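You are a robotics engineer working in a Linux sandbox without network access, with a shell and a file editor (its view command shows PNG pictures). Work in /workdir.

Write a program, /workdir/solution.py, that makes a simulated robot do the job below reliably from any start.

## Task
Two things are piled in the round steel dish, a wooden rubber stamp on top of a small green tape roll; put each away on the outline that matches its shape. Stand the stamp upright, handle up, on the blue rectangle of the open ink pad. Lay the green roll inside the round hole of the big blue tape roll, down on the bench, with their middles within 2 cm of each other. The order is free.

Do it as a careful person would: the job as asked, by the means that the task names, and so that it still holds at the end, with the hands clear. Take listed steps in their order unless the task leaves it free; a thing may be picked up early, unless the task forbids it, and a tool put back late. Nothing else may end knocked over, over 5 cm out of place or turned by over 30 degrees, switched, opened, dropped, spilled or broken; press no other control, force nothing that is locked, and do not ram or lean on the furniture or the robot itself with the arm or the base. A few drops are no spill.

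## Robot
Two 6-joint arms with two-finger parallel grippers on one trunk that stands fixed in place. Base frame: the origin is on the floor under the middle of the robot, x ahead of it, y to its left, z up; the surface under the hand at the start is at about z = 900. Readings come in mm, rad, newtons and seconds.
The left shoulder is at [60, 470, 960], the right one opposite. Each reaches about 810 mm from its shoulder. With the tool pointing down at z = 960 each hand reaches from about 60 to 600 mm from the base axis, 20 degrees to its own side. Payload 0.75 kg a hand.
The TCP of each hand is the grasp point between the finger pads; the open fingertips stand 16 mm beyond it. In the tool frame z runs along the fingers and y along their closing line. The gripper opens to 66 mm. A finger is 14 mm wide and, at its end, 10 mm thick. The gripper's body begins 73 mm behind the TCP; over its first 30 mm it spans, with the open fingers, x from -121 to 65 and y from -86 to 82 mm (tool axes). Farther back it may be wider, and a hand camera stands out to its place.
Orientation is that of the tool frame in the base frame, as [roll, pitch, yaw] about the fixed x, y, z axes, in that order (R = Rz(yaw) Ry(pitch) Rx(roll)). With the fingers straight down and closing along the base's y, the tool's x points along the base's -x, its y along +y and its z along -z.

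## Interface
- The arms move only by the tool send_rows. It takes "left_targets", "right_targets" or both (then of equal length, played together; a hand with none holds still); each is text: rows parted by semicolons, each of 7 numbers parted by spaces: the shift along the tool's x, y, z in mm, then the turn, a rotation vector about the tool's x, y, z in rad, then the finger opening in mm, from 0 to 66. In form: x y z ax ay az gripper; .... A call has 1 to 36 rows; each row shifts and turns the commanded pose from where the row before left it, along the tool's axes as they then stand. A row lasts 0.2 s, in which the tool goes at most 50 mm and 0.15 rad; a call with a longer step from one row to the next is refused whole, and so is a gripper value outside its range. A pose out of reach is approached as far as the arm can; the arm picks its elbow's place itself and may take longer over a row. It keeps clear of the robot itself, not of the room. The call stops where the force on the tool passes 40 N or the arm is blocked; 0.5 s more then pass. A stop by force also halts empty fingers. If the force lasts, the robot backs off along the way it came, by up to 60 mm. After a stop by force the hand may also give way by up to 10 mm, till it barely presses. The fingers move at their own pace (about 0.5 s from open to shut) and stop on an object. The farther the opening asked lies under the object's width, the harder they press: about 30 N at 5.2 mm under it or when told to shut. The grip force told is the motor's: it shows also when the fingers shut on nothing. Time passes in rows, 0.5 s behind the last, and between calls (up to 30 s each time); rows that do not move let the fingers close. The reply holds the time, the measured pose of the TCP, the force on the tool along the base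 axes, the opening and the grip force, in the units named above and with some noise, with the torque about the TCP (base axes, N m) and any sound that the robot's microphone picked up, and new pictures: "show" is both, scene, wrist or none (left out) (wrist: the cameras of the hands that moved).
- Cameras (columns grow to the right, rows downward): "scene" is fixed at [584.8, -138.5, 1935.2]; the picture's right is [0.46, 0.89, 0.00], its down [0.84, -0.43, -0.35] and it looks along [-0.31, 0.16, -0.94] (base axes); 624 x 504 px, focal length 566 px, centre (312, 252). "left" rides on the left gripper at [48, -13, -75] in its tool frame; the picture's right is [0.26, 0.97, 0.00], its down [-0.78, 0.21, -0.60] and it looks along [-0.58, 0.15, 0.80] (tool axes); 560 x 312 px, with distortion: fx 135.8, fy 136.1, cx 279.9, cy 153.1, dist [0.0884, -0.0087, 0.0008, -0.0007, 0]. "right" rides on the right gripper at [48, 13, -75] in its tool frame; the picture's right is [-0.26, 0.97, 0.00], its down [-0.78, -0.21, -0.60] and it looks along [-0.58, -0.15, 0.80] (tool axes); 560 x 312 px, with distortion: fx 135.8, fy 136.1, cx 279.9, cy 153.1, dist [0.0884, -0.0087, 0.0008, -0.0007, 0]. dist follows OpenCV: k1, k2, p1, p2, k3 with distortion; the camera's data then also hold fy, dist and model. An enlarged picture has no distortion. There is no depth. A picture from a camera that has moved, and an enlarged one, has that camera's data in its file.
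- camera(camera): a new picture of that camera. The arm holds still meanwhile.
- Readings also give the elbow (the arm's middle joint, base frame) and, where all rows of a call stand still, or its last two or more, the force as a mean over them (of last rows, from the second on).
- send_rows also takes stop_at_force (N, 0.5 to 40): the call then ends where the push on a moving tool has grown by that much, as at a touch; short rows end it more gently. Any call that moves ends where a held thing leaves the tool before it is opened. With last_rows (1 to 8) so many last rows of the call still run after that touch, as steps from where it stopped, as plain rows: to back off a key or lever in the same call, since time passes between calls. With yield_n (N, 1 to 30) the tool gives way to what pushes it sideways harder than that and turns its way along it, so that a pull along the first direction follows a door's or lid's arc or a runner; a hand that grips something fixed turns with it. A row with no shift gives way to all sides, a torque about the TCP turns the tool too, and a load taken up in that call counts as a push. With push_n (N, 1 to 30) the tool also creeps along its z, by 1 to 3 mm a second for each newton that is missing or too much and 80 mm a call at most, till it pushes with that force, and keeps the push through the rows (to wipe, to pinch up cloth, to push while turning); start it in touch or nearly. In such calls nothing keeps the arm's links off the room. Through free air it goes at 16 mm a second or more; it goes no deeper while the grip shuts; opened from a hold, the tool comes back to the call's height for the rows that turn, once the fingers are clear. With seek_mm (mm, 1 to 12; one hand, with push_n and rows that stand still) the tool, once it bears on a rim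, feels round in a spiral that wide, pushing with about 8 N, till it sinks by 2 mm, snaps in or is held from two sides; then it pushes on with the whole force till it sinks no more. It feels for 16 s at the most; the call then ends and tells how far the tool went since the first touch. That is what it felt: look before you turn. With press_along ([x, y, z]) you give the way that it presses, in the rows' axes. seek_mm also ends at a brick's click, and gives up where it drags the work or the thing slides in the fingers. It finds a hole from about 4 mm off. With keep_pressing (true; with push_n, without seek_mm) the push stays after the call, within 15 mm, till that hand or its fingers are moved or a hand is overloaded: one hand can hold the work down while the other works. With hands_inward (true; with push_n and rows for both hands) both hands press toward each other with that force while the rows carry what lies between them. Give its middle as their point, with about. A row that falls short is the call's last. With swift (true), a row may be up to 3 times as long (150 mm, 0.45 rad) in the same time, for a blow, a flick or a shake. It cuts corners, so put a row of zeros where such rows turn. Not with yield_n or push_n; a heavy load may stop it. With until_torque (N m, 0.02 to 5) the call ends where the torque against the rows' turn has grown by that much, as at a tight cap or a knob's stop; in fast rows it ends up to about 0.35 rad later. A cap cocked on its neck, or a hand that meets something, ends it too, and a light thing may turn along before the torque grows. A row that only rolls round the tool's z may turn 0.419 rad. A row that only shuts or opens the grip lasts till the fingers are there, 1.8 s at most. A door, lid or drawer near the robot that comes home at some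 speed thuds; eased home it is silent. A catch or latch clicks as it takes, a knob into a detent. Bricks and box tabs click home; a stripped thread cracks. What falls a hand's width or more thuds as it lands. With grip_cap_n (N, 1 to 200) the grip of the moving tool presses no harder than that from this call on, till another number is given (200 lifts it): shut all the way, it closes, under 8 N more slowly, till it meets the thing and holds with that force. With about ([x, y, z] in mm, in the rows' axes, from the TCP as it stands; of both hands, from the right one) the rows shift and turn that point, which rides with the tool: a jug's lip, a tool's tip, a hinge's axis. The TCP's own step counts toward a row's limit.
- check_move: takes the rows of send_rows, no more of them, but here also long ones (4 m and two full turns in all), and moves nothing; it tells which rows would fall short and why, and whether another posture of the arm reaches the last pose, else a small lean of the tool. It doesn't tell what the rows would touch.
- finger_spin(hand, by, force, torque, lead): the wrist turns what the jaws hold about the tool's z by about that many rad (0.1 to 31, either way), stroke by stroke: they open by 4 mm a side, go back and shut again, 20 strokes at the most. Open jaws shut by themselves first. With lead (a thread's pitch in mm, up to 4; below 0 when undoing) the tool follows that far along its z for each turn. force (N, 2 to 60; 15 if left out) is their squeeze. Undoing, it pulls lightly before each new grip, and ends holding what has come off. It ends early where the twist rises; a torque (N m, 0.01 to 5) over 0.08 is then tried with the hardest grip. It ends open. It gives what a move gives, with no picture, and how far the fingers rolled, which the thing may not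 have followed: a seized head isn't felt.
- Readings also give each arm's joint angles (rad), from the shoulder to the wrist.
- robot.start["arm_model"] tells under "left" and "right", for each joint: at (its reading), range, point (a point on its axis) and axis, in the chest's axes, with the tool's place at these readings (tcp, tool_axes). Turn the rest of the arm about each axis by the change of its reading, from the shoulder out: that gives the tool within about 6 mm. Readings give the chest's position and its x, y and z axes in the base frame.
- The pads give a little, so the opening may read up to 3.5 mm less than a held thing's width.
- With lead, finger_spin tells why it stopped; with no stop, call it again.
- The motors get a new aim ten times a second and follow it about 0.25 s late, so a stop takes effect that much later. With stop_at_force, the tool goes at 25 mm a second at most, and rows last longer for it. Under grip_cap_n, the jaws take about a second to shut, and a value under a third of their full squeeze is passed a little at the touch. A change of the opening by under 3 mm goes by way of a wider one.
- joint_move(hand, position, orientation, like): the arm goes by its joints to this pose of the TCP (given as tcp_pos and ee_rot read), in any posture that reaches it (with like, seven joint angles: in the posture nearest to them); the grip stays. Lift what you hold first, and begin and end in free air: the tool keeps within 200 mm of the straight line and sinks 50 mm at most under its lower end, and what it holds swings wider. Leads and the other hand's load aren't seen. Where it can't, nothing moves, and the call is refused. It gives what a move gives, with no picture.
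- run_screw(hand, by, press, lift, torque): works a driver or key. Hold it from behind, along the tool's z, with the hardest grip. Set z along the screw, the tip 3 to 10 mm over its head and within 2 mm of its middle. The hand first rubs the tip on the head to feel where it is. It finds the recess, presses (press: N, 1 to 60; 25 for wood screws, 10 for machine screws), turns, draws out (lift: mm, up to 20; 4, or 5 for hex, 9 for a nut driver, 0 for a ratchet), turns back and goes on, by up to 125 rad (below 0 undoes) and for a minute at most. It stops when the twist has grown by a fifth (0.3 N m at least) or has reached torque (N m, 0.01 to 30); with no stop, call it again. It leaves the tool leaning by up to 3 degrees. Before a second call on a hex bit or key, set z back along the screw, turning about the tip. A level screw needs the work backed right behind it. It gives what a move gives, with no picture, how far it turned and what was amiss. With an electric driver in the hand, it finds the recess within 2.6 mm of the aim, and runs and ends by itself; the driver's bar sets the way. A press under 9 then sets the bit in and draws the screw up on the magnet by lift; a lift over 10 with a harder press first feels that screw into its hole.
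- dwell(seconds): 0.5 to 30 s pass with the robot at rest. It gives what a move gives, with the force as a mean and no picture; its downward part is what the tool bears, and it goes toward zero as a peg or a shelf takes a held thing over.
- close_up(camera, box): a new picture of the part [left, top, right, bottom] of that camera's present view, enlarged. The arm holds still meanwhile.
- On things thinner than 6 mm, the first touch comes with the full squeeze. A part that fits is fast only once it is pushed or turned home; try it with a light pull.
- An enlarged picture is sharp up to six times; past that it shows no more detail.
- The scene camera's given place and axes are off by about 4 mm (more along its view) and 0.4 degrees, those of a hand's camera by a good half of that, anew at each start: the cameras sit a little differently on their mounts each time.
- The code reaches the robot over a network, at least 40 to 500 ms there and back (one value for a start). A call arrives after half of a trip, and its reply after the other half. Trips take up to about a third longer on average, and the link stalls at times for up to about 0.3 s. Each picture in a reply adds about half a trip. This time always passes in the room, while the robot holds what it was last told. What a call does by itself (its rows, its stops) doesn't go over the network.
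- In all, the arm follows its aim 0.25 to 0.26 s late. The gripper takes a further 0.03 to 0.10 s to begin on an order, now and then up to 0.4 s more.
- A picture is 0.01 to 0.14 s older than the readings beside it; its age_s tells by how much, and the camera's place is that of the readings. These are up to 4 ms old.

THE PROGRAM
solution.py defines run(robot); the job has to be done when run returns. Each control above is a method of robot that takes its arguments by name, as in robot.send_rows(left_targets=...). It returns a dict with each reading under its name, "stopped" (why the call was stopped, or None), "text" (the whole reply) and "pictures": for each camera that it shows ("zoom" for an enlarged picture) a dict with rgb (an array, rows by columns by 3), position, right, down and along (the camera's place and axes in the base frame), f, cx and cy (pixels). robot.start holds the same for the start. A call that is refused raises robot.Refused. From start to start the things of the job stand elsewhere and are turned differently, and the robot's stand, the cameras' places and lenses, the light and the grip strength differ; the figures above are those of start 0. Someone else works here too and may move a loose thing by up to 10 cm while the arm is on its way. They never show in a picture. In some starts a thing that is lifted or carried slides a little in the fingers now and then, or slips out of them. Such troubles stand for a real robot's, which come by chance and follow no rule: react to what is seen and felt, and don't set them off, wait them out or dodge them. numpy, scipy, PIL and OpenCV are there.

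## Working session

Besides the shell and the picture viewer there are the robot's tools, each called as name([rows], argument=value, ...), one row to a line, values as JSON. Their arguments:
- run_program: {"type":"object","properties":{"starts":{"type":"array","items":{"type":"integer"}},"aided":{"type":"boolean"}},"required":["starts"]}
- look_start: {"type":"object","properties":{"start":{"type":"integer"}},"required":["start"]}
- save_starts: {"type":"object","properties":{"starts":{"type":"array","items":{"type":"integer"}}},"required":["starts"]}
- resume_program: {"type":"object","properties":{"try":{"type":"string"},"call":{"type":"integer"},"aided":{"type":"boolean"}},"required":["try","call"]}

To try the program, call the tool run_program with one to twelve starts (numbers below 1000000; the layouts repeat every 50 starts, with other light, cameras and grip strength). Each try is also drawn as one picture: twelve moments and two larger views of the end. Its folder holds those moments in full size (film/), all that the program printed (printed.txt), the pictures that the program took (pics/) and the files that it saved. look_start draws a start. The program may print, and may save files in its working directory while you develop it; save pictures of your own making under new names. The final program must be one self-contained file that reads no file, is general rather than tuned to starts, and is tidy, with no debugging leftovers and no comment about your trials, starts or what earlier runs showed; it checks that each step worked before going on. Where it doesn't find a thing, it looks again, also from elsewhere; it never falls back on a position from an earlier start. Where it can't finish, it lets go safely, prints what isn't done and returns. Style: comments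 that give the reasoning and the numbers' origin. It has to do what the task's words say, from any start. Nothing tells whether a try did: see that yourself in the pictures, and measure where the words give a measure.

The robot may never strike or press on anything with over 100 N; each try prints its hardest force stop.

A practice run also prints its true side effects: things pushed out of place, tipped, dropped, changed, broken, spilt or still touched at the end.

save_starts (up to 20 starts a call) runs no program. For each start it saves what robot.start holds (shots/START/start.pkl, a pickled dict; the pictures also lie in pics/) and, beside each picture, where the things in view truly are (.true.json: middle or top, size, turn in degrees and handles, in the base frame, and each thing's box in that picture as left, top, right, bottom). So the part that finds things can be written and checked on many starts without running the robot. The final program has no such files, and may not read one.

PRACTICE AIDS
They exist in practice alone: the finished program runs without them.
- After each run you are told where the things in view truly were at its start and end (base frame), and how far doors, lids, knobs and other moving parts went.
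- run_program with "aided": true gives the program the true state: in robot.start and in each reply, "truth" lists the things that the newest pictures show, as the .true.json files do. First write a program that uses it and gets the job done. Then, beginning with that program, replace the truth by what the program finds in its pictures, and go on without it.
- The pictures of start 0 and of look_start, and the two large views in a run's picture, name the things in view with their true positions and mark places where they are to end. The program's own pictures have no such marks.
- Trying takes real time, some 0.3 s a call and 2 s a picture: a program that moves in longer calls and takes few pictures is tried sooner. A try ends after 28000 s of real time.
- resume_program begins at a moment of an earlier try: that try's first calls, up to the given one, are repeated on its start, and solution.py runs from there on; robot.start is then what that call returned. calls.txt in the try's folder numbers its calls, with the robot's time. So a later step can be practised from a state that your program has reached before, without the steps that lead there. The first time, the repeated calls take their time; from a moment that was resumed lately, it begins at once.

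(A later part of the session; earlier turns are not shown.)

```bash
cd /workdir; ls; ls dev; wc -l dev/p*.py; cat dev/p3_task.py
```

```text
dev
pics
runs
shots
solution.py
start0
an1.py
an2.py
an3.py
build.sh
cam.py
col.py
core.py
e2.py
exp_lib.py
hooks.py
k2.py
kin.py
m.png
m0.png
m1.png
mont.py
old
p1_motion.py
p2_vision.py
p3_task.py
rec.py
s
shapefit.py
summary.py
t2.py
t3.py
t_a.py
t_b.py
t_fing.py
t_fit.py
t_free.py
t_ov.py
t_pad.py
t_pale.py
t_plan.py
t_plan2.py
t_scene.py
t_st2.py
t_stamp.py
t_stats.py
v
  187 dev/p1_motion.py
  379 dev/p2_vision.py
  598 dev/p3_task.py
 1164 total


# ---------------------------------------------------------------------------------- planning

class Handle:
    """A point on a thing's z axis where the fingers can grip it. facing is the range of the
    cosine between that axis and where they come from. They come with the opening loose, are
    told the opening tight, and then read within widths if the grip is good."""

    def __init__(self, height, facing, loose, tight, widths):
        self.point, self.facing = height * UP, facing
        self.loose, self.tight, self.widths = loose, tight, widths


class Chore:
    """One thing, its place, how the hand holds it, and how far the work on it has got."""

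    def __init__(self, shape, home, side, handles, standoffs, hover, lean):
        self.shape, self.home, self.side, self.handles = shape, home, side, handles
        self.standoffs = standoffs  # from how far back the grip is aimed, in turn
        self.hover = hover          # from how high the setting down is aimed
        self.lean = lean            # the tool's lean where reach leaves a choice
        self.misses = []            # handles and attitudes of the grips tried since it was last lifted
        self.tries, self.lifted, self.placed = 0, False, False


# The stamp is gripped across its knob (32 mm), or across its neck (14 mm) if it has fallen with
# the knob against the dish's wall. The green roll leaves only 7 mm round it in the blue one, too
# little for a finger, so it is held by spreading the fingers in its hole, within 42 degrees of
# its axis. A lean of 0.3 keeps the gripper's motor over cups that stand behind the blue roll.
def chores():
    knob = Handle(63, (-0.35, 1), loose=56, tight=0, widths=(22, 36))
    neck = Handle(35, (-0.35, 0.35), loose=34, tight=0, widths=(8, 26))
    hole = Handle(9.5, (0.74, 1), loose=0.5, tight=45, widths=(6, 22))
    return [Chore(STAMP, PAD, "right", [knob, neck], standoffs=(110, 55), hover=25, lean=0.1),
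            Chore(GREEN, BLUE, "left", [hole], standoffs=(130, 70, 38), hover=38, lean=0.3)]


# A carried thing's underside clears the dish by what the arm errs (10 mm) and a slide (15 mm).
CARRY = DISH_RIM + 25
CLUTTER = BENCH + 115  # the cups at the back of the bench are 108 mm high
# Points on the underside of the gripper's body, in the tool frame.
BODY = np.array([[x, y, -73] for x in np.linspace(-121, 65, 20) for y in np.linspace(-86, 82, 9)])


def hand_points(width):
    """Points on the gripper's body and along the fingers' edges, in the tool frame."""
    points = [BODY]
    for sign in (1, -1):
        tip, middle, root = finger_corners(width, sign).reshape(3, 4, 3)
        points += [*np.linspace(tip, middle, 6), *np.linspace(middle, root, 4)]
    return np.vstack(points)


def crowding(p, R):
    """The cost of the gripper's body coming near other things: low ones, up to 30 mm high, may
    be anywhere, and tall ones toward the back of the bench, from 75 mm past the TCP."""
    points = p + BODY @ R.T
    overhang = points[points[:, 2] < CLUTTER, 0].max(initial=0) - p[0] - 75
    return max(0, overhang) / 40 + max(0, BENCH + 30 - points[:, 2].min()) / 8


def clears(points, dish, berth, ground):
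    """Whether points of the hand stay off the bench, and by a berth off the dish's wall. If the
    ground under a thing seems to be below the bench, the arm reads that much too low."""
    wall = np.abs(apart(points, dish) - DISH_RADIUS) < berth
    return (points[:, 2] + max(0, BENCH - ground) > np.where(wall, DISH_RIM + 2, BENCH - 3)).all()


def ground_under(thing):
    return thing.p[2] + min(0, (thing.shape.points @ thing.R[2]).min())


def grip_point(thing, handle, along):
    """Where the TCP belongs when the fingers come along this direction."""
    point, cosine = thing.p + thing.R @ handle.point, along @ thing.R[:, 2]
    if thing.shape is GREEN:
        # The fingers cross the roll's axis 2.5 mm before its middle. Their tips, 16 mm past the
        # TCP, go 6.5 mm deeper, which is 5.5 mm short of the far face.
        return point - 2.5 * np.sign(cosine) * thing.R[:, 2] - (16 - 6.5 / abs(cosine)) * along
    # The handle sits 7 mm behind the TCP, so that it can slide some way before it is lost, unless
    # it lies so low that the fingertips, 14 mm wide, would come within 3 mm of the ground.
    room = point[2] - ground_under(thing) - 3 - 7 * np.linalg.norm(along * FLAT)
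    return point + min(7, room / -along[2] - 16) * along


class Load:
    """A held thing's pose in the frame of a tool at p, R. Of a roll's two faces, the one toward
    the hand counts as its top."""

    def __init__(self, thing, handle, p, R):
        self.shape, self.handle = thing.shape, handle
        self.R = R.T @ thing.R
        if self.shape is GREEN and self.R[2, 2] > 0:
            self.R = self.R @ rot_y(np.pi)
        self.pivot = R.T @ (thing.p + thing.R @ handle.point - p)
        self.p = self.pivot - self.R @ handle.point

    def raised(self, p, R):
        """The TCP at p, raised to carrying height. The stamp hangs 63 mm below its knob."""
        hang = 63 if self.shape is STAMP else 9.5 + 31 * np.sin(tip_of(R @ self.R))
        return p * FLAT + (CARRY + hang - R[2] @ self.pivot) * UP


class Goal:
    """A spot to set a thing down on, the attitudes allowed there with a cost for each, and the
    thing that marks the spot, if there is one."""

    def __init__(self, spot, attitudes, mark=None):
        self.spot, self.attitudes, self.mark = spot, attitudes, mark


ANY_YAW = all_round(np.eye(3), 0, 24)


def goal_on(mark):
    if mark.shape is BLUE:
        return Goal(mark.p, ANY_YAW, mark)
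    # Turned by 0.15 rad, the stamp still has 9 mm to spare on every side of the blue.
    yaw = heading_of(mark.R[:, 0])
    return Goal(mark.p, [(rot_z(yaw + half + off), 4 * abs(off))
                         for half in (0, np.pi) for off in (0, -0.15, 0.15)], mark)


def goal_lying(spot, R):
    """Lay a stamp of attitude R down with its knob toward the right arm's shoulder; from there
    that arm can stand it up. On a short side of its block it rests with its knob 0.33 rad down."""
    tip = np.pi / 2 + 0.33 * abs(np.cos(heading_of(R[2])))
    lying = rot_y(tip - tip_of(R)) @ rot_z(-heading_of(R[:, 2])) @ R
    inward = heading_of(SHOULDER["right"] - spot)
    return Goal(spot, [(rot_z(inward + off) @ lying, abs(off)) for off in (0, -0.3, 0.3, -0.6, 0.6)])


def stance(side, load, goal, start, dish, strict):
    """The best tool pose that sets a load down on a goal, coming from the pose start: its cost,
    p and R, with an infinite cost if there is none. Plans are strict, so as to keep two things in
    hand for the deed: some of the joints' range, and setting the load down tipped by 0.15 rad,
    from where it settles by itself."""
    least, tips = (0.06, [0]) if strict else (-0.04, [0, -0.15, 0.15])
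    best, hand = (np.inf, None, None), hand_points(load.handle.loose)
    for tip, (there, cost) in product(tips, goal.attitudes):
        R = there @ load.R.T @ rot_y(tip)
        swing = angle_between(start[1], R)
        cost += 20 * abs(tip) + 0.3 * swing + 3 * min(swing, 0.2)  # the last, against dithering
        if cost >= best[0]:
            continue
        p = load.shape.resting(goal.spot, R @ load.R) - R @ load.p
        room = min(margin(side, p, R), margin(side, load.raised(p, R), R))
        cost += crowding(p, R) + 3 * max(0, 0.15 - room)
        way = path(side, *start, load.raised(p, R), R, 100)
        if (room > least and cost < best[0] and clears(p + hand @ R.T, dish, 6, goal.spot[2])
                and all(margin(side, *pose) > least - 0.1 for pose in way)):
            best = cost, p, R
    return best


def grips(side, chore, thing, handle, dish, berth):
    """All the ways in which an arm can grip a thing and lift it, the best first: their cost, the
    tool's pose after the lift, and the load. The fingers close level, across the thing's axis."""
    found, hand, axis = [], hand_points(handle.loose), thing.R[:, 2]
    radial = heading_of(thing.p - SHOULDER[side])
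    upright = tip_of(thing.R) < 0.3
    for aside in np.radians(np.arange(-40, 41, 10) if upright else np.arange(-180, 180, 10)):
        for lean in np.radians(np.arange(5, 51, 2.5) if upright else np.arange(-40, 61, 5)):
            R = attitude(radial + aside, lean)
            skew, facing = abs(R[:, 1] @ axis), -R[:, 2] @ axis
            if thing.shape is GREEN:
                facing = abs(facing)  # either face will do
            if skew > 0.3 or not handle.facing[0] <= facing <= handle.facing[1]:
                continue
            p = grip_point(thing, handle, R[:, 2])
            load = Load(thing, handle, p, R)
            room = min(margin(side, q, R) for q in (p, load.raised(p, R), p - chore.standoffs[0] * R[:, 2]))
            if room > 0.05 and clears(p + hand @ R.T, dish, berth, ground_under(thing)):
                cost = (4 * abs(lean - chore.lean * upright) + 0.5 * abs(aside) + 3 * skew
                        + 3 * max(0, 0.15 - room) + (0 if upright else crowding(p, R))
                        + 2 * sum(h is handle and angle_between(R, S) < 0.2 for h, S in chore.misses))
                found.append((cost, (load.raised(p, R), R), load))
    return sorted(found, key=lambda grip: grip[0])


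def best_grip(side, options, goals, dish):
    """The tool's attitude that serves best for the first goal within reach, and that goal."""
    for goal in goals:
        best, least = None, np.inf
        for cost, lifted, load in options:
            if cost >= least:
                break
            cost += stance(side, load, goal, lifted, dish, strict=True)[0]
            if cost < least:
                best, least = (lifted[1], goal), cost
        if best:
            return best
    return None


def is_home(view, shape, mark):
    """Whether a close view shows a thing properly at its place."""
    if shape is GREEN:
        view.hide(mark)
    cov = covariance(8, 2, np.radians(5), np.radians(10), 0)
    thing = max((refine(view, Estimate(shape, mark.p + mark.R @ [x, 0, 0], mark.R, cov, mark.tilt))
                 for x in (0, -10, 10)), key=lambda fit: fit.score)
    p, R = mark.R.T @ (thing.p - mark.p), mark.R.T @ thing.R
    if thing.score < 0.55 or tip_of(R) > np.radians(8):
        return False
    if shape is GREEN:
        # The hole leaves 7 mm of play. A roll caught on its edge would be tipped by 24 degrees.
        return np.hypot(*p[:2]) < 12
    return (np.abs(p + slab(31, 15, 0) @ R.T)[:, :2] < (48, 29)).all()  # the ink's flat top


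# ------------------------------------------------------------------------------------ acting

# Grades of belief in a fit: no other place needs checking, no other camera, worth a close look.
CERTAIN, LIKELY, DOUBTFUL = 0.2, 0.07, -0.12


class Job:
    def __init__(self, robot):
        self.robot = robot
        self.arms = {side: Arm(robot, side) for side in SHOULDER}
        for arm in self.arms.values():
            self.calibrate(arm, robot.start["pictures"][arm.side])
        self.bench = View(robot.start["pictures"]["scene"])  # the scene with the arms out of it
        self.dish = None
        self.seen = {}     # where each shape was last known to be
        self.mirages = []  # shapes and places that a close look did not bear out

    # Looking

    def calibrate(self, arm, picture):
        """The fingers' places in the picture tell how the camera sits on its mount, which
        differs by about 2 mm and a quarter of a degree."""
        cov = covariance(2.3, 2.3, np.radians(0.25), np.radians(0.25), 0)
        fingers = refine(View(picture), Estimate(finger_outlines(arm.side, arm.width), arm.p, arm.R, cov))
        if fingers.score > 0.5:
            arm.mount = arm.R.T @ (arm.p - fingers.p)

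    def near_view(self, arm):
        """The picture that came with the arm's last move. From so near, the fingers and the
        picture's edge often hide half of a thing."""
        picture = arm.reply["pictures"][arm.side]
        if arm.mount is None and arm.width > 60:
            self.calibrate(arm, picture)
        return View(picture, arm, enough=0.45)

    def whole_view(self, arm=None):
        """A new picture of an arm's camera, or else of the scene camera."""
        camera = arm.side if arm else "scene"
        return View(self.robot.camera(camera=camera)["pictures"][camera], arm)

    def zoom(self, whole, p, arm):
        """An enlarged picture of at least 100 mm all round a point."""
        ring = whole.pixels(p + circle(100, 0), whole.tilt)
        half = whole.size / 2 * min(1, np.ptp(ring, axis=0).max() / whole.size[1])
        centre = np.clip(whole.pixels(p, whole.tilt), half, whole.size - half)
        box = [int(v) for v in (*(centre - half), *(centre + half))]
        reply = self.robot.close_up(camera=arm.side if arm else "scene", box=box)
        return View(reply["pictures"]["zoom"], arm)

    def belief(self, fit):
        """A fit's score beyond its shape's trust. It counts for less at a place that has misled
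        before, and farther off than a push (100 mm) or a fall would take the thing."""
        misled = sum(shape is fit.shape and apart(p, fit.p) < 40 for shape, p in self.mirages)
        strayed = ramp(apart(fit.p, self.seen.get(fit.shape, fit.p)), 150, 300)
        return fit.score - fit.shape.trust - 0.15 * misled - 0.2 * strayed

    def survey(self, shape, arm=None):
        """Check enlarged where a thing was last seen, then the likely places in a camera's whole
        view, until one leaves no doubt. Give the fits with their views."""
        whole, found = self.whole_view(arm), []

        def places():
            if shape in self.seen:
                yield self.seen[shape] * FLAT + (shape.floor + shape.middle[2]) * UP
            yield from (fit.middle() for fit in search(whole, shape, WORK_AREA) if fit.score > 0.3)

        for place in places():
            checked = any(apart(place, fit.middle()) < 30 for fit, _ in found)
            if not checked and whole.sees(whole.pixels(place, whole.tilt)):
                view = self.zoom(whole, place, arm)
                found += [(fit, view) for fit in search(view, shape, around(place, 25))[:1]]
            if found and self.belief(found[-1][0]) > CERTAIN:
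                break
        return found

    def look_down(self, arm, spot):
        """Hold a hand high, a little short of a spot, since its camera looks ahead."""
        self.park(but=arm)
        shoulder = SHOULDER[arm.side]
< truncated lines 344-351 >
...])] if shape in self.seen else []
        for hand in sorted(self.arms, key=lambda hand: hand != side):
            lookouts += [(hand, np.array([x, y * np.sign(SHOULDER[hand][1]), BENCH]))
                         for x, y in ((330, 260), (330, 0), (480, 300))]
        for hand, spot in lookouts:
            if any(self.belief(fit) > LIKELY for fit in fits):
                break
            self.look_down(self.arms[hand], spot)
            fits += [fit for arm in (self.arms[hand], None) for fit, _ in self.survey(shape, arm)]
        return self.choose(shape, fits)

    def choose(self, shape, fits):
        best = max(fits, key=self.belief, default=None)
        if best is None or self.belief(best) < DOUBTFUL:
            raise Setback(f"the {shape.name} is nowhere to be seen")
        self.seen[shape] = best.middle()
        return best

    def see_load(self, arm):
        """Measure how the load sits. It is centred between the fingers, but may have slid along
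        them, and may have swung round the line that joins them. Give the view without it."""
        view, load, best = self.near_view(arm), arm.load, None
        spread = np.array([4, 1.5, 5, *np.radians([4, 10, 6])])  # in the tool's axes
        for swing in np.radians([0, -20, 20, -40, 40, -60, 60, -80, 80]):
            R = arm.R @ rot_y(swing) @ load.R
            lever = R @ load.handle.point
            mix = np.block([[arm.R, np.cross(lever, arm.R.T).T], [np.zeros((3, 3)), arm.R]])
            cov = covariance(0, 0, 0, 0, 0)
            cov[:6, :6] = mix @ np.diag(spread**2) @ mix.T
            fit = refine(view, Estimate(load.shape, arm.p + arm.R @ load.pivot - lever, R, cov))
            if best is None or fit.score > best.score + 0.1:
                best = fit
            if best.score > 0.7:
                break
        if best.score > 0.45:
            arm.load = Load(best, load.handle, arm.p, arm.R)
        view.hide(best)
        return view

    def check(self, chore):
        """Whether a thing that was set down at its place is properly there. What the scene
        camera cannot confirm, since an arm or a rim may be in its way, the hand's camera may."""
        for arm in (None, self.arms[chore.side]) if chore.placed else ():
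            if arm:
                with suppress(Setback):
                    self.look_down(arm, self.seen[chore.home])
            if any(self.belief(mark) > DOUBTFUL and is_home(view, chore.shape, mark)
                   for mark, view in self.survey(chore.home, arm)):
                return True
        return False

    # Moving

    def go(self, arm, p, R, **options):
        if not arm.move(p, R, **options):
            raise Setback(f"the {arm.side} arm fell short: {arm.reply['stopped'] or 'out of reach'}")

    def creep(self, arm, p, R, way, start, end):
        """Go from p + start * way to p + end * way in 4 mm steps until something is in the way,
        and tell how far the tool got. Friction drowns the force readings, so a touch is told by
        the tool trailing 5 mm, which is about 11 N."""
        lag = 2.0
        for depth in np.linspace(start, end, int(np.ceil((end - start) / 4)) + 1):
            self.go(arm, p + depth * way, R, step=12, learn=False)
            behind = depth - (arm.p - p) @ way
            lag = min(lag, max(behind, -1.0))
            if behind - lag > 5:
                break
        return (arm.p - p) @ way

    def holds(self, arm):
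        """Whether a load keeps the fingers from the opening that they were told."""
        return arm.load is not None and abs(arm.width - arm.opening) > 5

    def check_hold(self, arm):
        if not self.holds(arm):
            raise Setback("what was held is no longer in the fingers")

    def carry(self, arm, p, R, step):
        """Move with a load, make sure that it is still there, and look how it sits."""
        try:
            self.go(arm, p, R, step=step, show="wrist")
        finally:
            self.seen[arm.load.shape] = arm.p  # a move ends where the load is lost
        self.check_hold(arm)
        return self.see_load(arm)

    def rise(self, arm):
        """Bring a load that is low back to carrying height."""
        top = arm.load.raised(arm.p, arm.R)
        if top[2] > arm.p[2] + 10:
            self.go(arm, top, arm.R, step=12)

    def withdraw(self, arm):
        """Back out along the fingers, then go up to above everything on the bench."""
        if arm.p[2] < CLUTTER + 15:
            arm.move(arm.p - 40 * arm.R[:, 2], arm.R, step=10)
            arm.move(arm.p + max(10, CLUTTER + 30 - arm.p[2]) * UP, arm.R)

    def park(self, but=None):
        """Hands high and off to their sides, out of the other's and the scene camera's way."""
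        for arm in self.arms.values():
            p = np.array([250, 450 * np.sign(SHOULDER[arm.side][1]), 1150])
            if arm is not but and np.linalg.norm(arm.p - p) > 30:
                self.withdraw(arm)
                for _ in range(2):
                    if arm.move(p, attitude(0, 0), step=40, opening=66):
                        break

    # Handling

    def spots(self, chore, near):
        """A few free places on the bench: roomy, handy for the thing's own arm, and near by."""
        spots, room = free_spots(self.bench)
        cost = (np.abs(apart(spots, SHOULDER[chore.side]) - 430) / 100 + apart(spots, near) / 200
                + np.maximum(0, 80 - room) / 15 + np.maximum(0, spots[:, 0] - 420) / 50)
        chosen = []
        for spot in spots[np.argsort(cost)]:
            if len(chosen) < 8 and all(apart(spot, other) > 50 for other in chosen):
                chosen.append(spot)
        return chosen

    def plan(self, chore, thing, mark):
        """Choose the arm, the handle, the tool's attitude and the goal. What cannot go straight
        to its place is first set down upright on the free bench, by either arm; a fallen stamp
        that points the wrong way even for that is first laid down pointing the right way."""
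        sides = sorted(self.arms, key=lambda side: side != chore.side)
        spots = self.spots(chore, thing.p)
        choices = [(side, [Goal(spot, ANY_YAW) for spot in spots]) for side in sides]
        if chore.shape is GREEN or tip_of(thing.R) < 0.5:
            choices.insert(0, (chore.side, [goal_on(mark)]))
        else:
            choices += [(side, [goal_lying(spot, thing.R) for spot in spots]) for side in sides]
        handles = sorted(chore.handles, key=lambda handle: sum(h is handle for h, _ in chore.misses))
        # Seen from a fallen thing, the dish's place is only good to 14 mm. If there is no room
        # for that, brushing its wall at a creep is better than giving up.
        for berth in (6,) if tip_of(thing.R) < 0.3 else (14, 6, 0):
            for handle, (side, goals) in product(handles, choices):
                found = best_grip(side, grips(side, chore, thing, handle, self.dish, berth), goals, self.dish)
                if found:
                    return self.arms[side], handle, *found
        self.mirages.append((chore.shape, thing.p))
        raise Setback(f"the {chore.shape.name} cannot be reached")

    def aim(self, chore, thing, mark):
        """Close in on a thing by looks from nearer and nearer, until two agree within 5 mm.
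        Give the plan and the thing's last estimate."""
        stage, last_stage = 0, len(chore.standoffs) - 1
        for _ in range(10):
            if stage == 0:
                if not chore.lifted:
                    self.dish = thing.p  # shiny steel is hard to see, but the thing lies in it
                arm, handle, R, goal = self.plan(chore, thing, mark)
                axis, along = thing.R[:, 2], R[:, 2]
                self.park(but=arm)
            expected = grip_point(thing, handle, along)
            back = expected - chore.standoffs[stage] * along
            if stage == 0 and back[2] < CLUTTER and apart(back, arm.p) > 60:
                self.go(arm, back + (CLUTTER + 30 - back[2]) * UP, R, opening=66)
            self.go(arm, back, R, opening=66, show="wrist")
            last, thing = thing, follow(self.near_view(arm), thing, stage == 0)
            if thing is None:
                self.mirages.append((chore.shape, last.p))
                raise Setback(f"the {chore.shape.name} is not where it was seen")
            arm.tilt, self.seen[chore.shape] = thing.tilt, thing.middle()
            along = arm.tilt @ R[:, 2]
            p = grip_point(thing, handle, along)
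            jump = np.linalg.norm(p - expected)
            room = margin(arm.side, Load(thing, handle, p, R).raised(p, R), R)
            if jump > 25 or room < 0 or abs(axis @ thing.R[:, 2]) < 0.95:
                stage = 0  # it is not where or how the plan has it
            elif stage == last_stage and jump < 5:
                return arm, handle, R, goal, thing
            else:
                stage = min(stage + 1, last_stage)
        raise Setback(f"the {chore.shape.name} does not keep its place")

    def pick(self, arm, chore, thing, handle, p, R):
        """Grip a thing with the tool at p, R, and lift it."""
        along = arm.tilt @ R[:, 2]
        chore.misses.append((handle, R))
        arm.grip(handle.loose)
        self.go(arm, p - 22 * along, R, step=12)
        # Fingers that land on the roll instead of in its hole stop 13 mm short.
        if self.creep(arm, p, R, along, -12, 0) < -8:
            raise Setback(f"the fingers did not get down to the {chore.shape.name}")
        arm.load = Load(thing, handle, arm.p, arm.tilt @ arm.R)
        arm.grip(handle.tight)
        if not handle.widths[0] < arm.width < handle.widths[1]:
            self.release(arm)
            raise Setback(f"the fingers did not grip the {chore.shape.name} well")
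        chore.lifted, chore.placed, chore.misses = True, False, []
        self.carry(arm, arm.load.raised(arm.p, R), R, 12)

    def place(self, arm, chore, goal):
        """Carry the load to a goal, line it up by a look from high and at least one from low,
        and set it down."""
        start, stage, arm.tilt = (arm.load.raised(arm.p, arm.R), arm.R), 0, np.eye(3)
        for _ in range(10):
            _, p, R = stance(arm.side, arm.load, goal, (arm.p, arm.tilt @ arm.R), self.dish, strict=False)
            if p is None:
                raise Setback(f"the {chore.shape.name} cannot be set down as it sits in the fingers")
            rise, R = arm.load.raised(p, R)[2] - p[2], arm.tilt.T @ R
            if stage >= 2 and apart(p, arm.p) < 4 and angle_between(R, arm.R) < 0.07:
                # A mark's height is seen to about 6 mm; the bare bench's has the arm's errors.
                leeway = 11 if goal.mark else 22
                reached = self.creep(arm, p, R, -UP, 8 - chore.hover, leeway + 1)
                self.check_hold(arm)
                if reached > -leeway:
                    self.release(arm)
                    chore.placed = goal.mark is not None
                    return
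                self.go(arm, arm.p + 20 * UP, R, step=12)  # it met something too early
            if stage == 0:
                self.rise(arm)
                # The hand stands back a little, or its leaning camera would miss the mark.
                over = p + rise * (UP - (0.8 if goal.mark else 0) * R[:, 2] * FLAT)
            else:
                over = p + chore.hover * UP
            view = self.carry(arm, over, R, 20)
            stage += 1
            if goal.mark:
                mark = follow(view, goal.mark, stage == 1)
                if mark is None or apart(mark.p, goal.spot) > 25:
                    stage = 0
                if mark is None:  # go back, out of the scene camera's way, and let that find it
                    self.rise(arm)
                    self.carry(arm, *start, 20)
                    self.bench = self.whole_view()
                    mark = self.choose(chore.home, [fit for fit, _ in self.survey(chore.home)])
                goal, arm.tilt, self.seen[chore.home] = goal_on(mark), mark.tilt, mark.p
        raise Setback(f"the {chore.shape.name} could not be lined up with its place")

    def release(self, arm):
        arm.move(arm.p, arm.R, learn=False)  # ease off, or the hand would jump on letting go
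        arm.grip(arm.load.handle.loose)
        arm.load = None
        self.withdraw(arm)

    def set_aside(self, arm, chore, source):
        """Free the hand of a load that cannot go where it was meant to: set it down on the free
        bench, or else put it back at the tool pose that it came from."""
        spots = self.spots(chore, arm.p)
        goals = [Goal(spot, ANY_YAW) for spot in spots]
        if chore.shape is STAMP:
            goals += [goal_lying(spot, arm.R @ arm.load.R) for spot in spots]
        for goal in goals:
            with suppress(Setback):
                self.check_hold(arm)
                self.place(arm, chore, goal)
        if self.holds(arm):
            with suppress(Setback):
                self.rise(arm)
                self.carry(arm, arm.load.raised(*source), source[1], 20)
            with suppress(Setback):  # down until it touches, wherever the hand has got to
                self.creep(arm, arm.p, arm.R, -UP, 0, arm.p[2] - BENCH)
            self.release(arm)

    def attempt(self, chore):
        """Move a thing once: to its place, or to where it can be gripped better."""
        self.park()
        self.bench = self.whole_view()
        if self.dish is not None:
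            self.seen.setdefault(chore.shape, self.dish)  # both things start in the dish
        mark = self.locate(chore.home, chore.side)
        thing = self.locate(chore.shape, chore.side)
        if chore.shape is GREEN and apart(self.seen.get(STAMP, thing.p), thing.p) < 45:
            raise Setback("the stamp is still on the green roll")
        arm, handle, R, goal, thing = self.aim(chore, thing, mark)
        source = grip_point(thing, handle, arm.tilt @ R[:, 2]), R
        try:
            self.pick(arm, chore, thing, handle, *source)
            self.place(arm, chore, goal)
        finally:
            if self.holds(arm):
                self.set_aside(arm, chore, source)
            arm.load = None


TRIES = 8  # for each thing; getting a fallen stamp onto its feet and to its place can take three


def run(robot):
    job, todo = Job(robot), chores()
    while True:
        job.park()
        undone = [chore for chore in todo if not job.check(chore)]
        chore = next((chore for chore in undone if chore.tries < TRIES), None)
        if chore is None:
            break
        chore.tries += 1
        try:
            job.attempt(chore)
        except (Setback, robot.Refused) as setback:
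            print(f"Setback: {setback}.")
    job.park()
    for chore in undone:
        print(f"Not done: the {chore.shape.name} is not at its place, the {chore.home.name}.")
    if not undone:
        print("Done: the stamp stands on the ink pad and the green roll lies in the blue roll.")
```

```bash
cd /workdir; cat dev/p1_motion.py; sed -n 338,354p dev/p3_task.py
```

```text
"""Stand the rubber stamp on the ink pad and lay the green roll inside the blue roll.

Every round starts from what the cameras show: find the first thing that is not at its place,
pick it up, carry it and set it down. The scene camera gives places to about a centimetre. The
hand's own camera does the last stretch, since the arm's errors cancel in what it sees. A slip
or a thing that somebody moved needs no plan of its own: the next round finds things anew.

Lengths are in mm and angles in rad, in the base frame unless said otherwise.
"""
from contextlib import suppress
from itertools import product

import cv2
import numpy as np
from scipy import ndimage
from scipy.spatial.transform import Rotation


class Setback(Exception):
    """A step did not work out; the hand lets go safely and the next round starts afresh."""


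# ---------------------------------------------------------------------------------- geometry

UP = np.array([0.0, 0.0, 1.0])
FLAT = np.array([1.0, 1.0, 0.0])


def turn(vector):
    return Rotation.from_rotvec(vector).as_matrix()


def rotvec(matrix):
    return Rotation.from_matrix(matrix).as_rotvec()


def rot_z(a):
    c, s = np.cos(a), np.sin(a)
    return np.array([[c, -s, 0], [s, c, 0], [0, 0, 1.0]])


def rot_y(a):
    c, s = np.cos(a), np.sin(a)
    return np.array([[c, 0, s], [0, 1.0, 0], [-s, 0, c]])


def attitude(heading, lean):
    """Tool axes with the fingers down, closing level, their tips leant toward the heading."""
    return rot_z(heading) @ rot_y(np.pi - lean)


def heading_of(v):
    return np.arctan2(v[1], v[0])


def tip_of(R):
    """Angle between a thing's own z axis and the vertical."""
    return np.arccos(np.clip(R[2, 2], -1, 1))


def angle_between(R, S):
    return np.arccos(np.clip((np.trace(R.T @ S) - 1) / 2, -1, 1))


def apart(p, q):
    """Level distance."""
    return np.linalg.norm((p - q) * FLAT, axis=-1)


def ramp(value, low, high):
    return np.clip((value - low) / (high - low), 0, 1)


# -------------------------------------------------------------------------------------- arms

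# Link lengths as in robot.start["arm_model"]; the upper arm is bent by 59.5 mm over 300 mm.
SHOULDER = {"left": np.array([60, 470, 960.0]), "right": np.array([60, -470, 960.0])}
UPPER_ARM, UPPER_BEND, FOREARM, HAND = np.hypot(59.5, 300), np.arctan2(59.5, 300), 300.0, 199.8
# Measured on the arm: how far friction leaves each joint behind its command, and the mean
# extra command that holds it against gravity.
SLACK = np.array([0.0036, 0.019, 0.0095, 0.0034, 0.0055, 0.0034])
SAG = np.array([0, -0.009, -0.006, 0, 0.003, 0])


def forward(side, q):
    upper = rot_z(q[0]) @ rot_y(q[1])
    fore = upper @ rot_y(q[2])
    tool = fore @ rot_z(q[3]) @ rot_y(q[4]) @ rot_z(q[5])
    return SHOULDER[side] + upper @ [59.5, 0, 300] + FOREARM * fore[:, 2] + HAND * tool[:, 2], tool


def inverse(side, p, R):
    """Joint angles of the elbow-up posture; the three wrist axes meet in one point."""
    w = p - HAND * R[:, 2] - SHOULDER[side]
    bend = np.arccos(np.clip((w @ w - UPPER_ARM**2 - FOREARM**2) / (2 * UPPER_ARM * FOREARM), -1, 1))
    waist = heading_of(w)
    shoulder = (np.arctan2(np.hypot(w[0], w[1]), w[2]) - UPPER_BEND
                - np.arctan2(FOREARM * np.sin(bend), UPPER_ARM + FOREARM * np.cos(bend)))
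    M = (rot_z(waist) @ rot_y(shoulder + bend + UPPER_BEND)).T @ R
    return np.array([waist, shoulder, bend + UPPER_BEND,
                     heading_of(M[:, 2]), tip_of(M), np.arctan2(M[2, 1], -M[2, 0])])


def margin(side, p, R):
    """Room left to the nearest joint limit, or to a straight elbow or wrist; below 0: none."""
    q = inverse(side, p, R)
    return min(q[2] - 0.6, 2.5 - q[2], 2.12 - q[4], q[4] - 0.4, 1.15 - q[1],
               1.3 - abs(q[3]), 2.8 - abs(q[5]))


def path(side, p0, R0, p1, R1, step):
    """Poses on the way. The wrist goes straight, which keeps them within reach; the tool swings
    about the vertical the way its last joint can follow, which keeps a held thing level."""
    change = inverse(side, p1, R1) - inverse(side, p0, R0)
    yaw = change[0] - change[5]
    rest = rotvec(R0.T @ rot_z(-yaw) @ R1)
    wrist0, wrist1 = p0 - HAND * R0[:, 2], p1 - HAND * R1[:, 2]
    swing = np.linalg.norm(yaw * UP + R0 @ rest)
    count = int(np.clip(np.ceil(max(np.linalg.norm(p1 - p0) / step, swing / 0.12)), 1, 30))
    for k in np.arange(1, count + 1) / count:
        R = rot_z(k * yaw) @ R0 @ turn(k * rest)
        yield wrist0 + k * (wrist1 - wrist0) + HAND * R[:, 2], R


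class Arm:
    """Brings the tool's *read* pose to a goal. Rows shift the commanded pose, which the soft
    joints trail, so the command is tracked here and led by each joint's slack and sag."""

    def __init__(self, robot, side):
        self.robot, self.side, self.opening = robot, side, 66.0
        self.mount = None      # the camera's true place less its given one, in tool axes
        self.tilt = np.eye(3)  # turns the read tool axes into the true ones, as last seen
        self.load = None       # how the thing that it has gripped sits in the fingers
        self.read(robot.start)
        self.rebase(SAG)

    def read(self, reply):
        self.reply = reply
        self.p = np.array(reply[self.side + "_tcp_pos"], float)
        self.R = Rotation.from_euler("xyz", reply[self.side + "_ee_rot"]).as_matrix()
        self.q = inverse(self.side, self.p, self.R)
        self.width = reply[self.side + "_width"]

    def rebase(self, lead):
        """Take the command to lie this far ahead of the joints' readings."""
        self.aim = forward(self.side, self.q + lead)
        self.offset, self.play = SAG.copy(), np.zeros(6)

    def move(self, p, R, step=30.0, opening=None, learn=True, show="none"):
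        """Go to a pose by so many mm a row; tell whether the arm got through. In touch with
        something, learn must be off, or the lag would be taken for sag and pressed against."""
        if opening is not None:
            self.opening = opening
        rows, q, play, (at, axes) = [], self.q, self.play, self.aim
        for pose in path(self.side, self.p, self.R, p, R, step):
            ahead = inverse(self.side, *pose)
            # A joint takes up its whole slack within the first 0.002 rad of a new direction.
            play = np.clip(play + (ahead - q) * SLACK / 0.002, -SLACK, SLACK)
            to, to_axes = forward(self.side, ahead + self.offset + play)
            shift, twist = axes.T @ (to - at), rotvec(axes.T @ to_axes)
            # One row may go 50 mm and 0.15 rad, and one call may have 36 rows.
            parts = int(max(np.linalg.norm(shift) / 49, np.linalg.norm(twist) / 0.149)) + 1
            for i in range(parts):
                rows.append([*(turn(-twist * i / parts) @ shift / parts), *(twist / parts)])
            q, at, axes = ahead, to, to_axes
        for first in range(0, len(rows), 36):
            if not self.send(rows[first:first + 36], show):
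                return False
        self.aim, self.play = (at, axes), play
        if learn:
            self.offset += 0.6 * (q - self.q)
        return True

    def grip(self, opening):
        self.opening = opening
        self.send([[0] * 6], "none")

    def send(self, rows, show):
        text = "; ".join(" ".join(f"{v:.5f}" for v in (*row, self.opening)) for row in rows)
        try:
            self.read(self.robot.send_rows(**{self.side + "_targets": text}, show=show))
        except self.robot.Refused:
            return False
        if self.reply["stopped"] or "out of reach" in self.reply["text"]:
            self.rebase(0)  # a stop sets the command to the measured pose
            return False
        return True
    def check(self, chore):
        """Whether a thing that was set down at its place is properly there. What the scene
        camera cannot confirm, since an arm or a rim may be in its way, the hand's camera may."""
        for arm in (None, self.arms[chore.side]) if chore.placed else ():
            if arm:
                with suppress(Setback):
                    self.look_down(arm, self.seen[chore.home])
            if any(self.belief(mark) > DOUBTFUL and is_home(view, chore.shape, mark)
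                   for mark, view in self.survey(chore.home, arm)):
                return True
        return False

    # Moving

    def go(self, arm, p, R, **options):
        if not arm.move(p, R, **options):
            raise Setback(f"the {arm.side} arm fell short: {arm.reply['stopped'] or 'out of reach'}")
```

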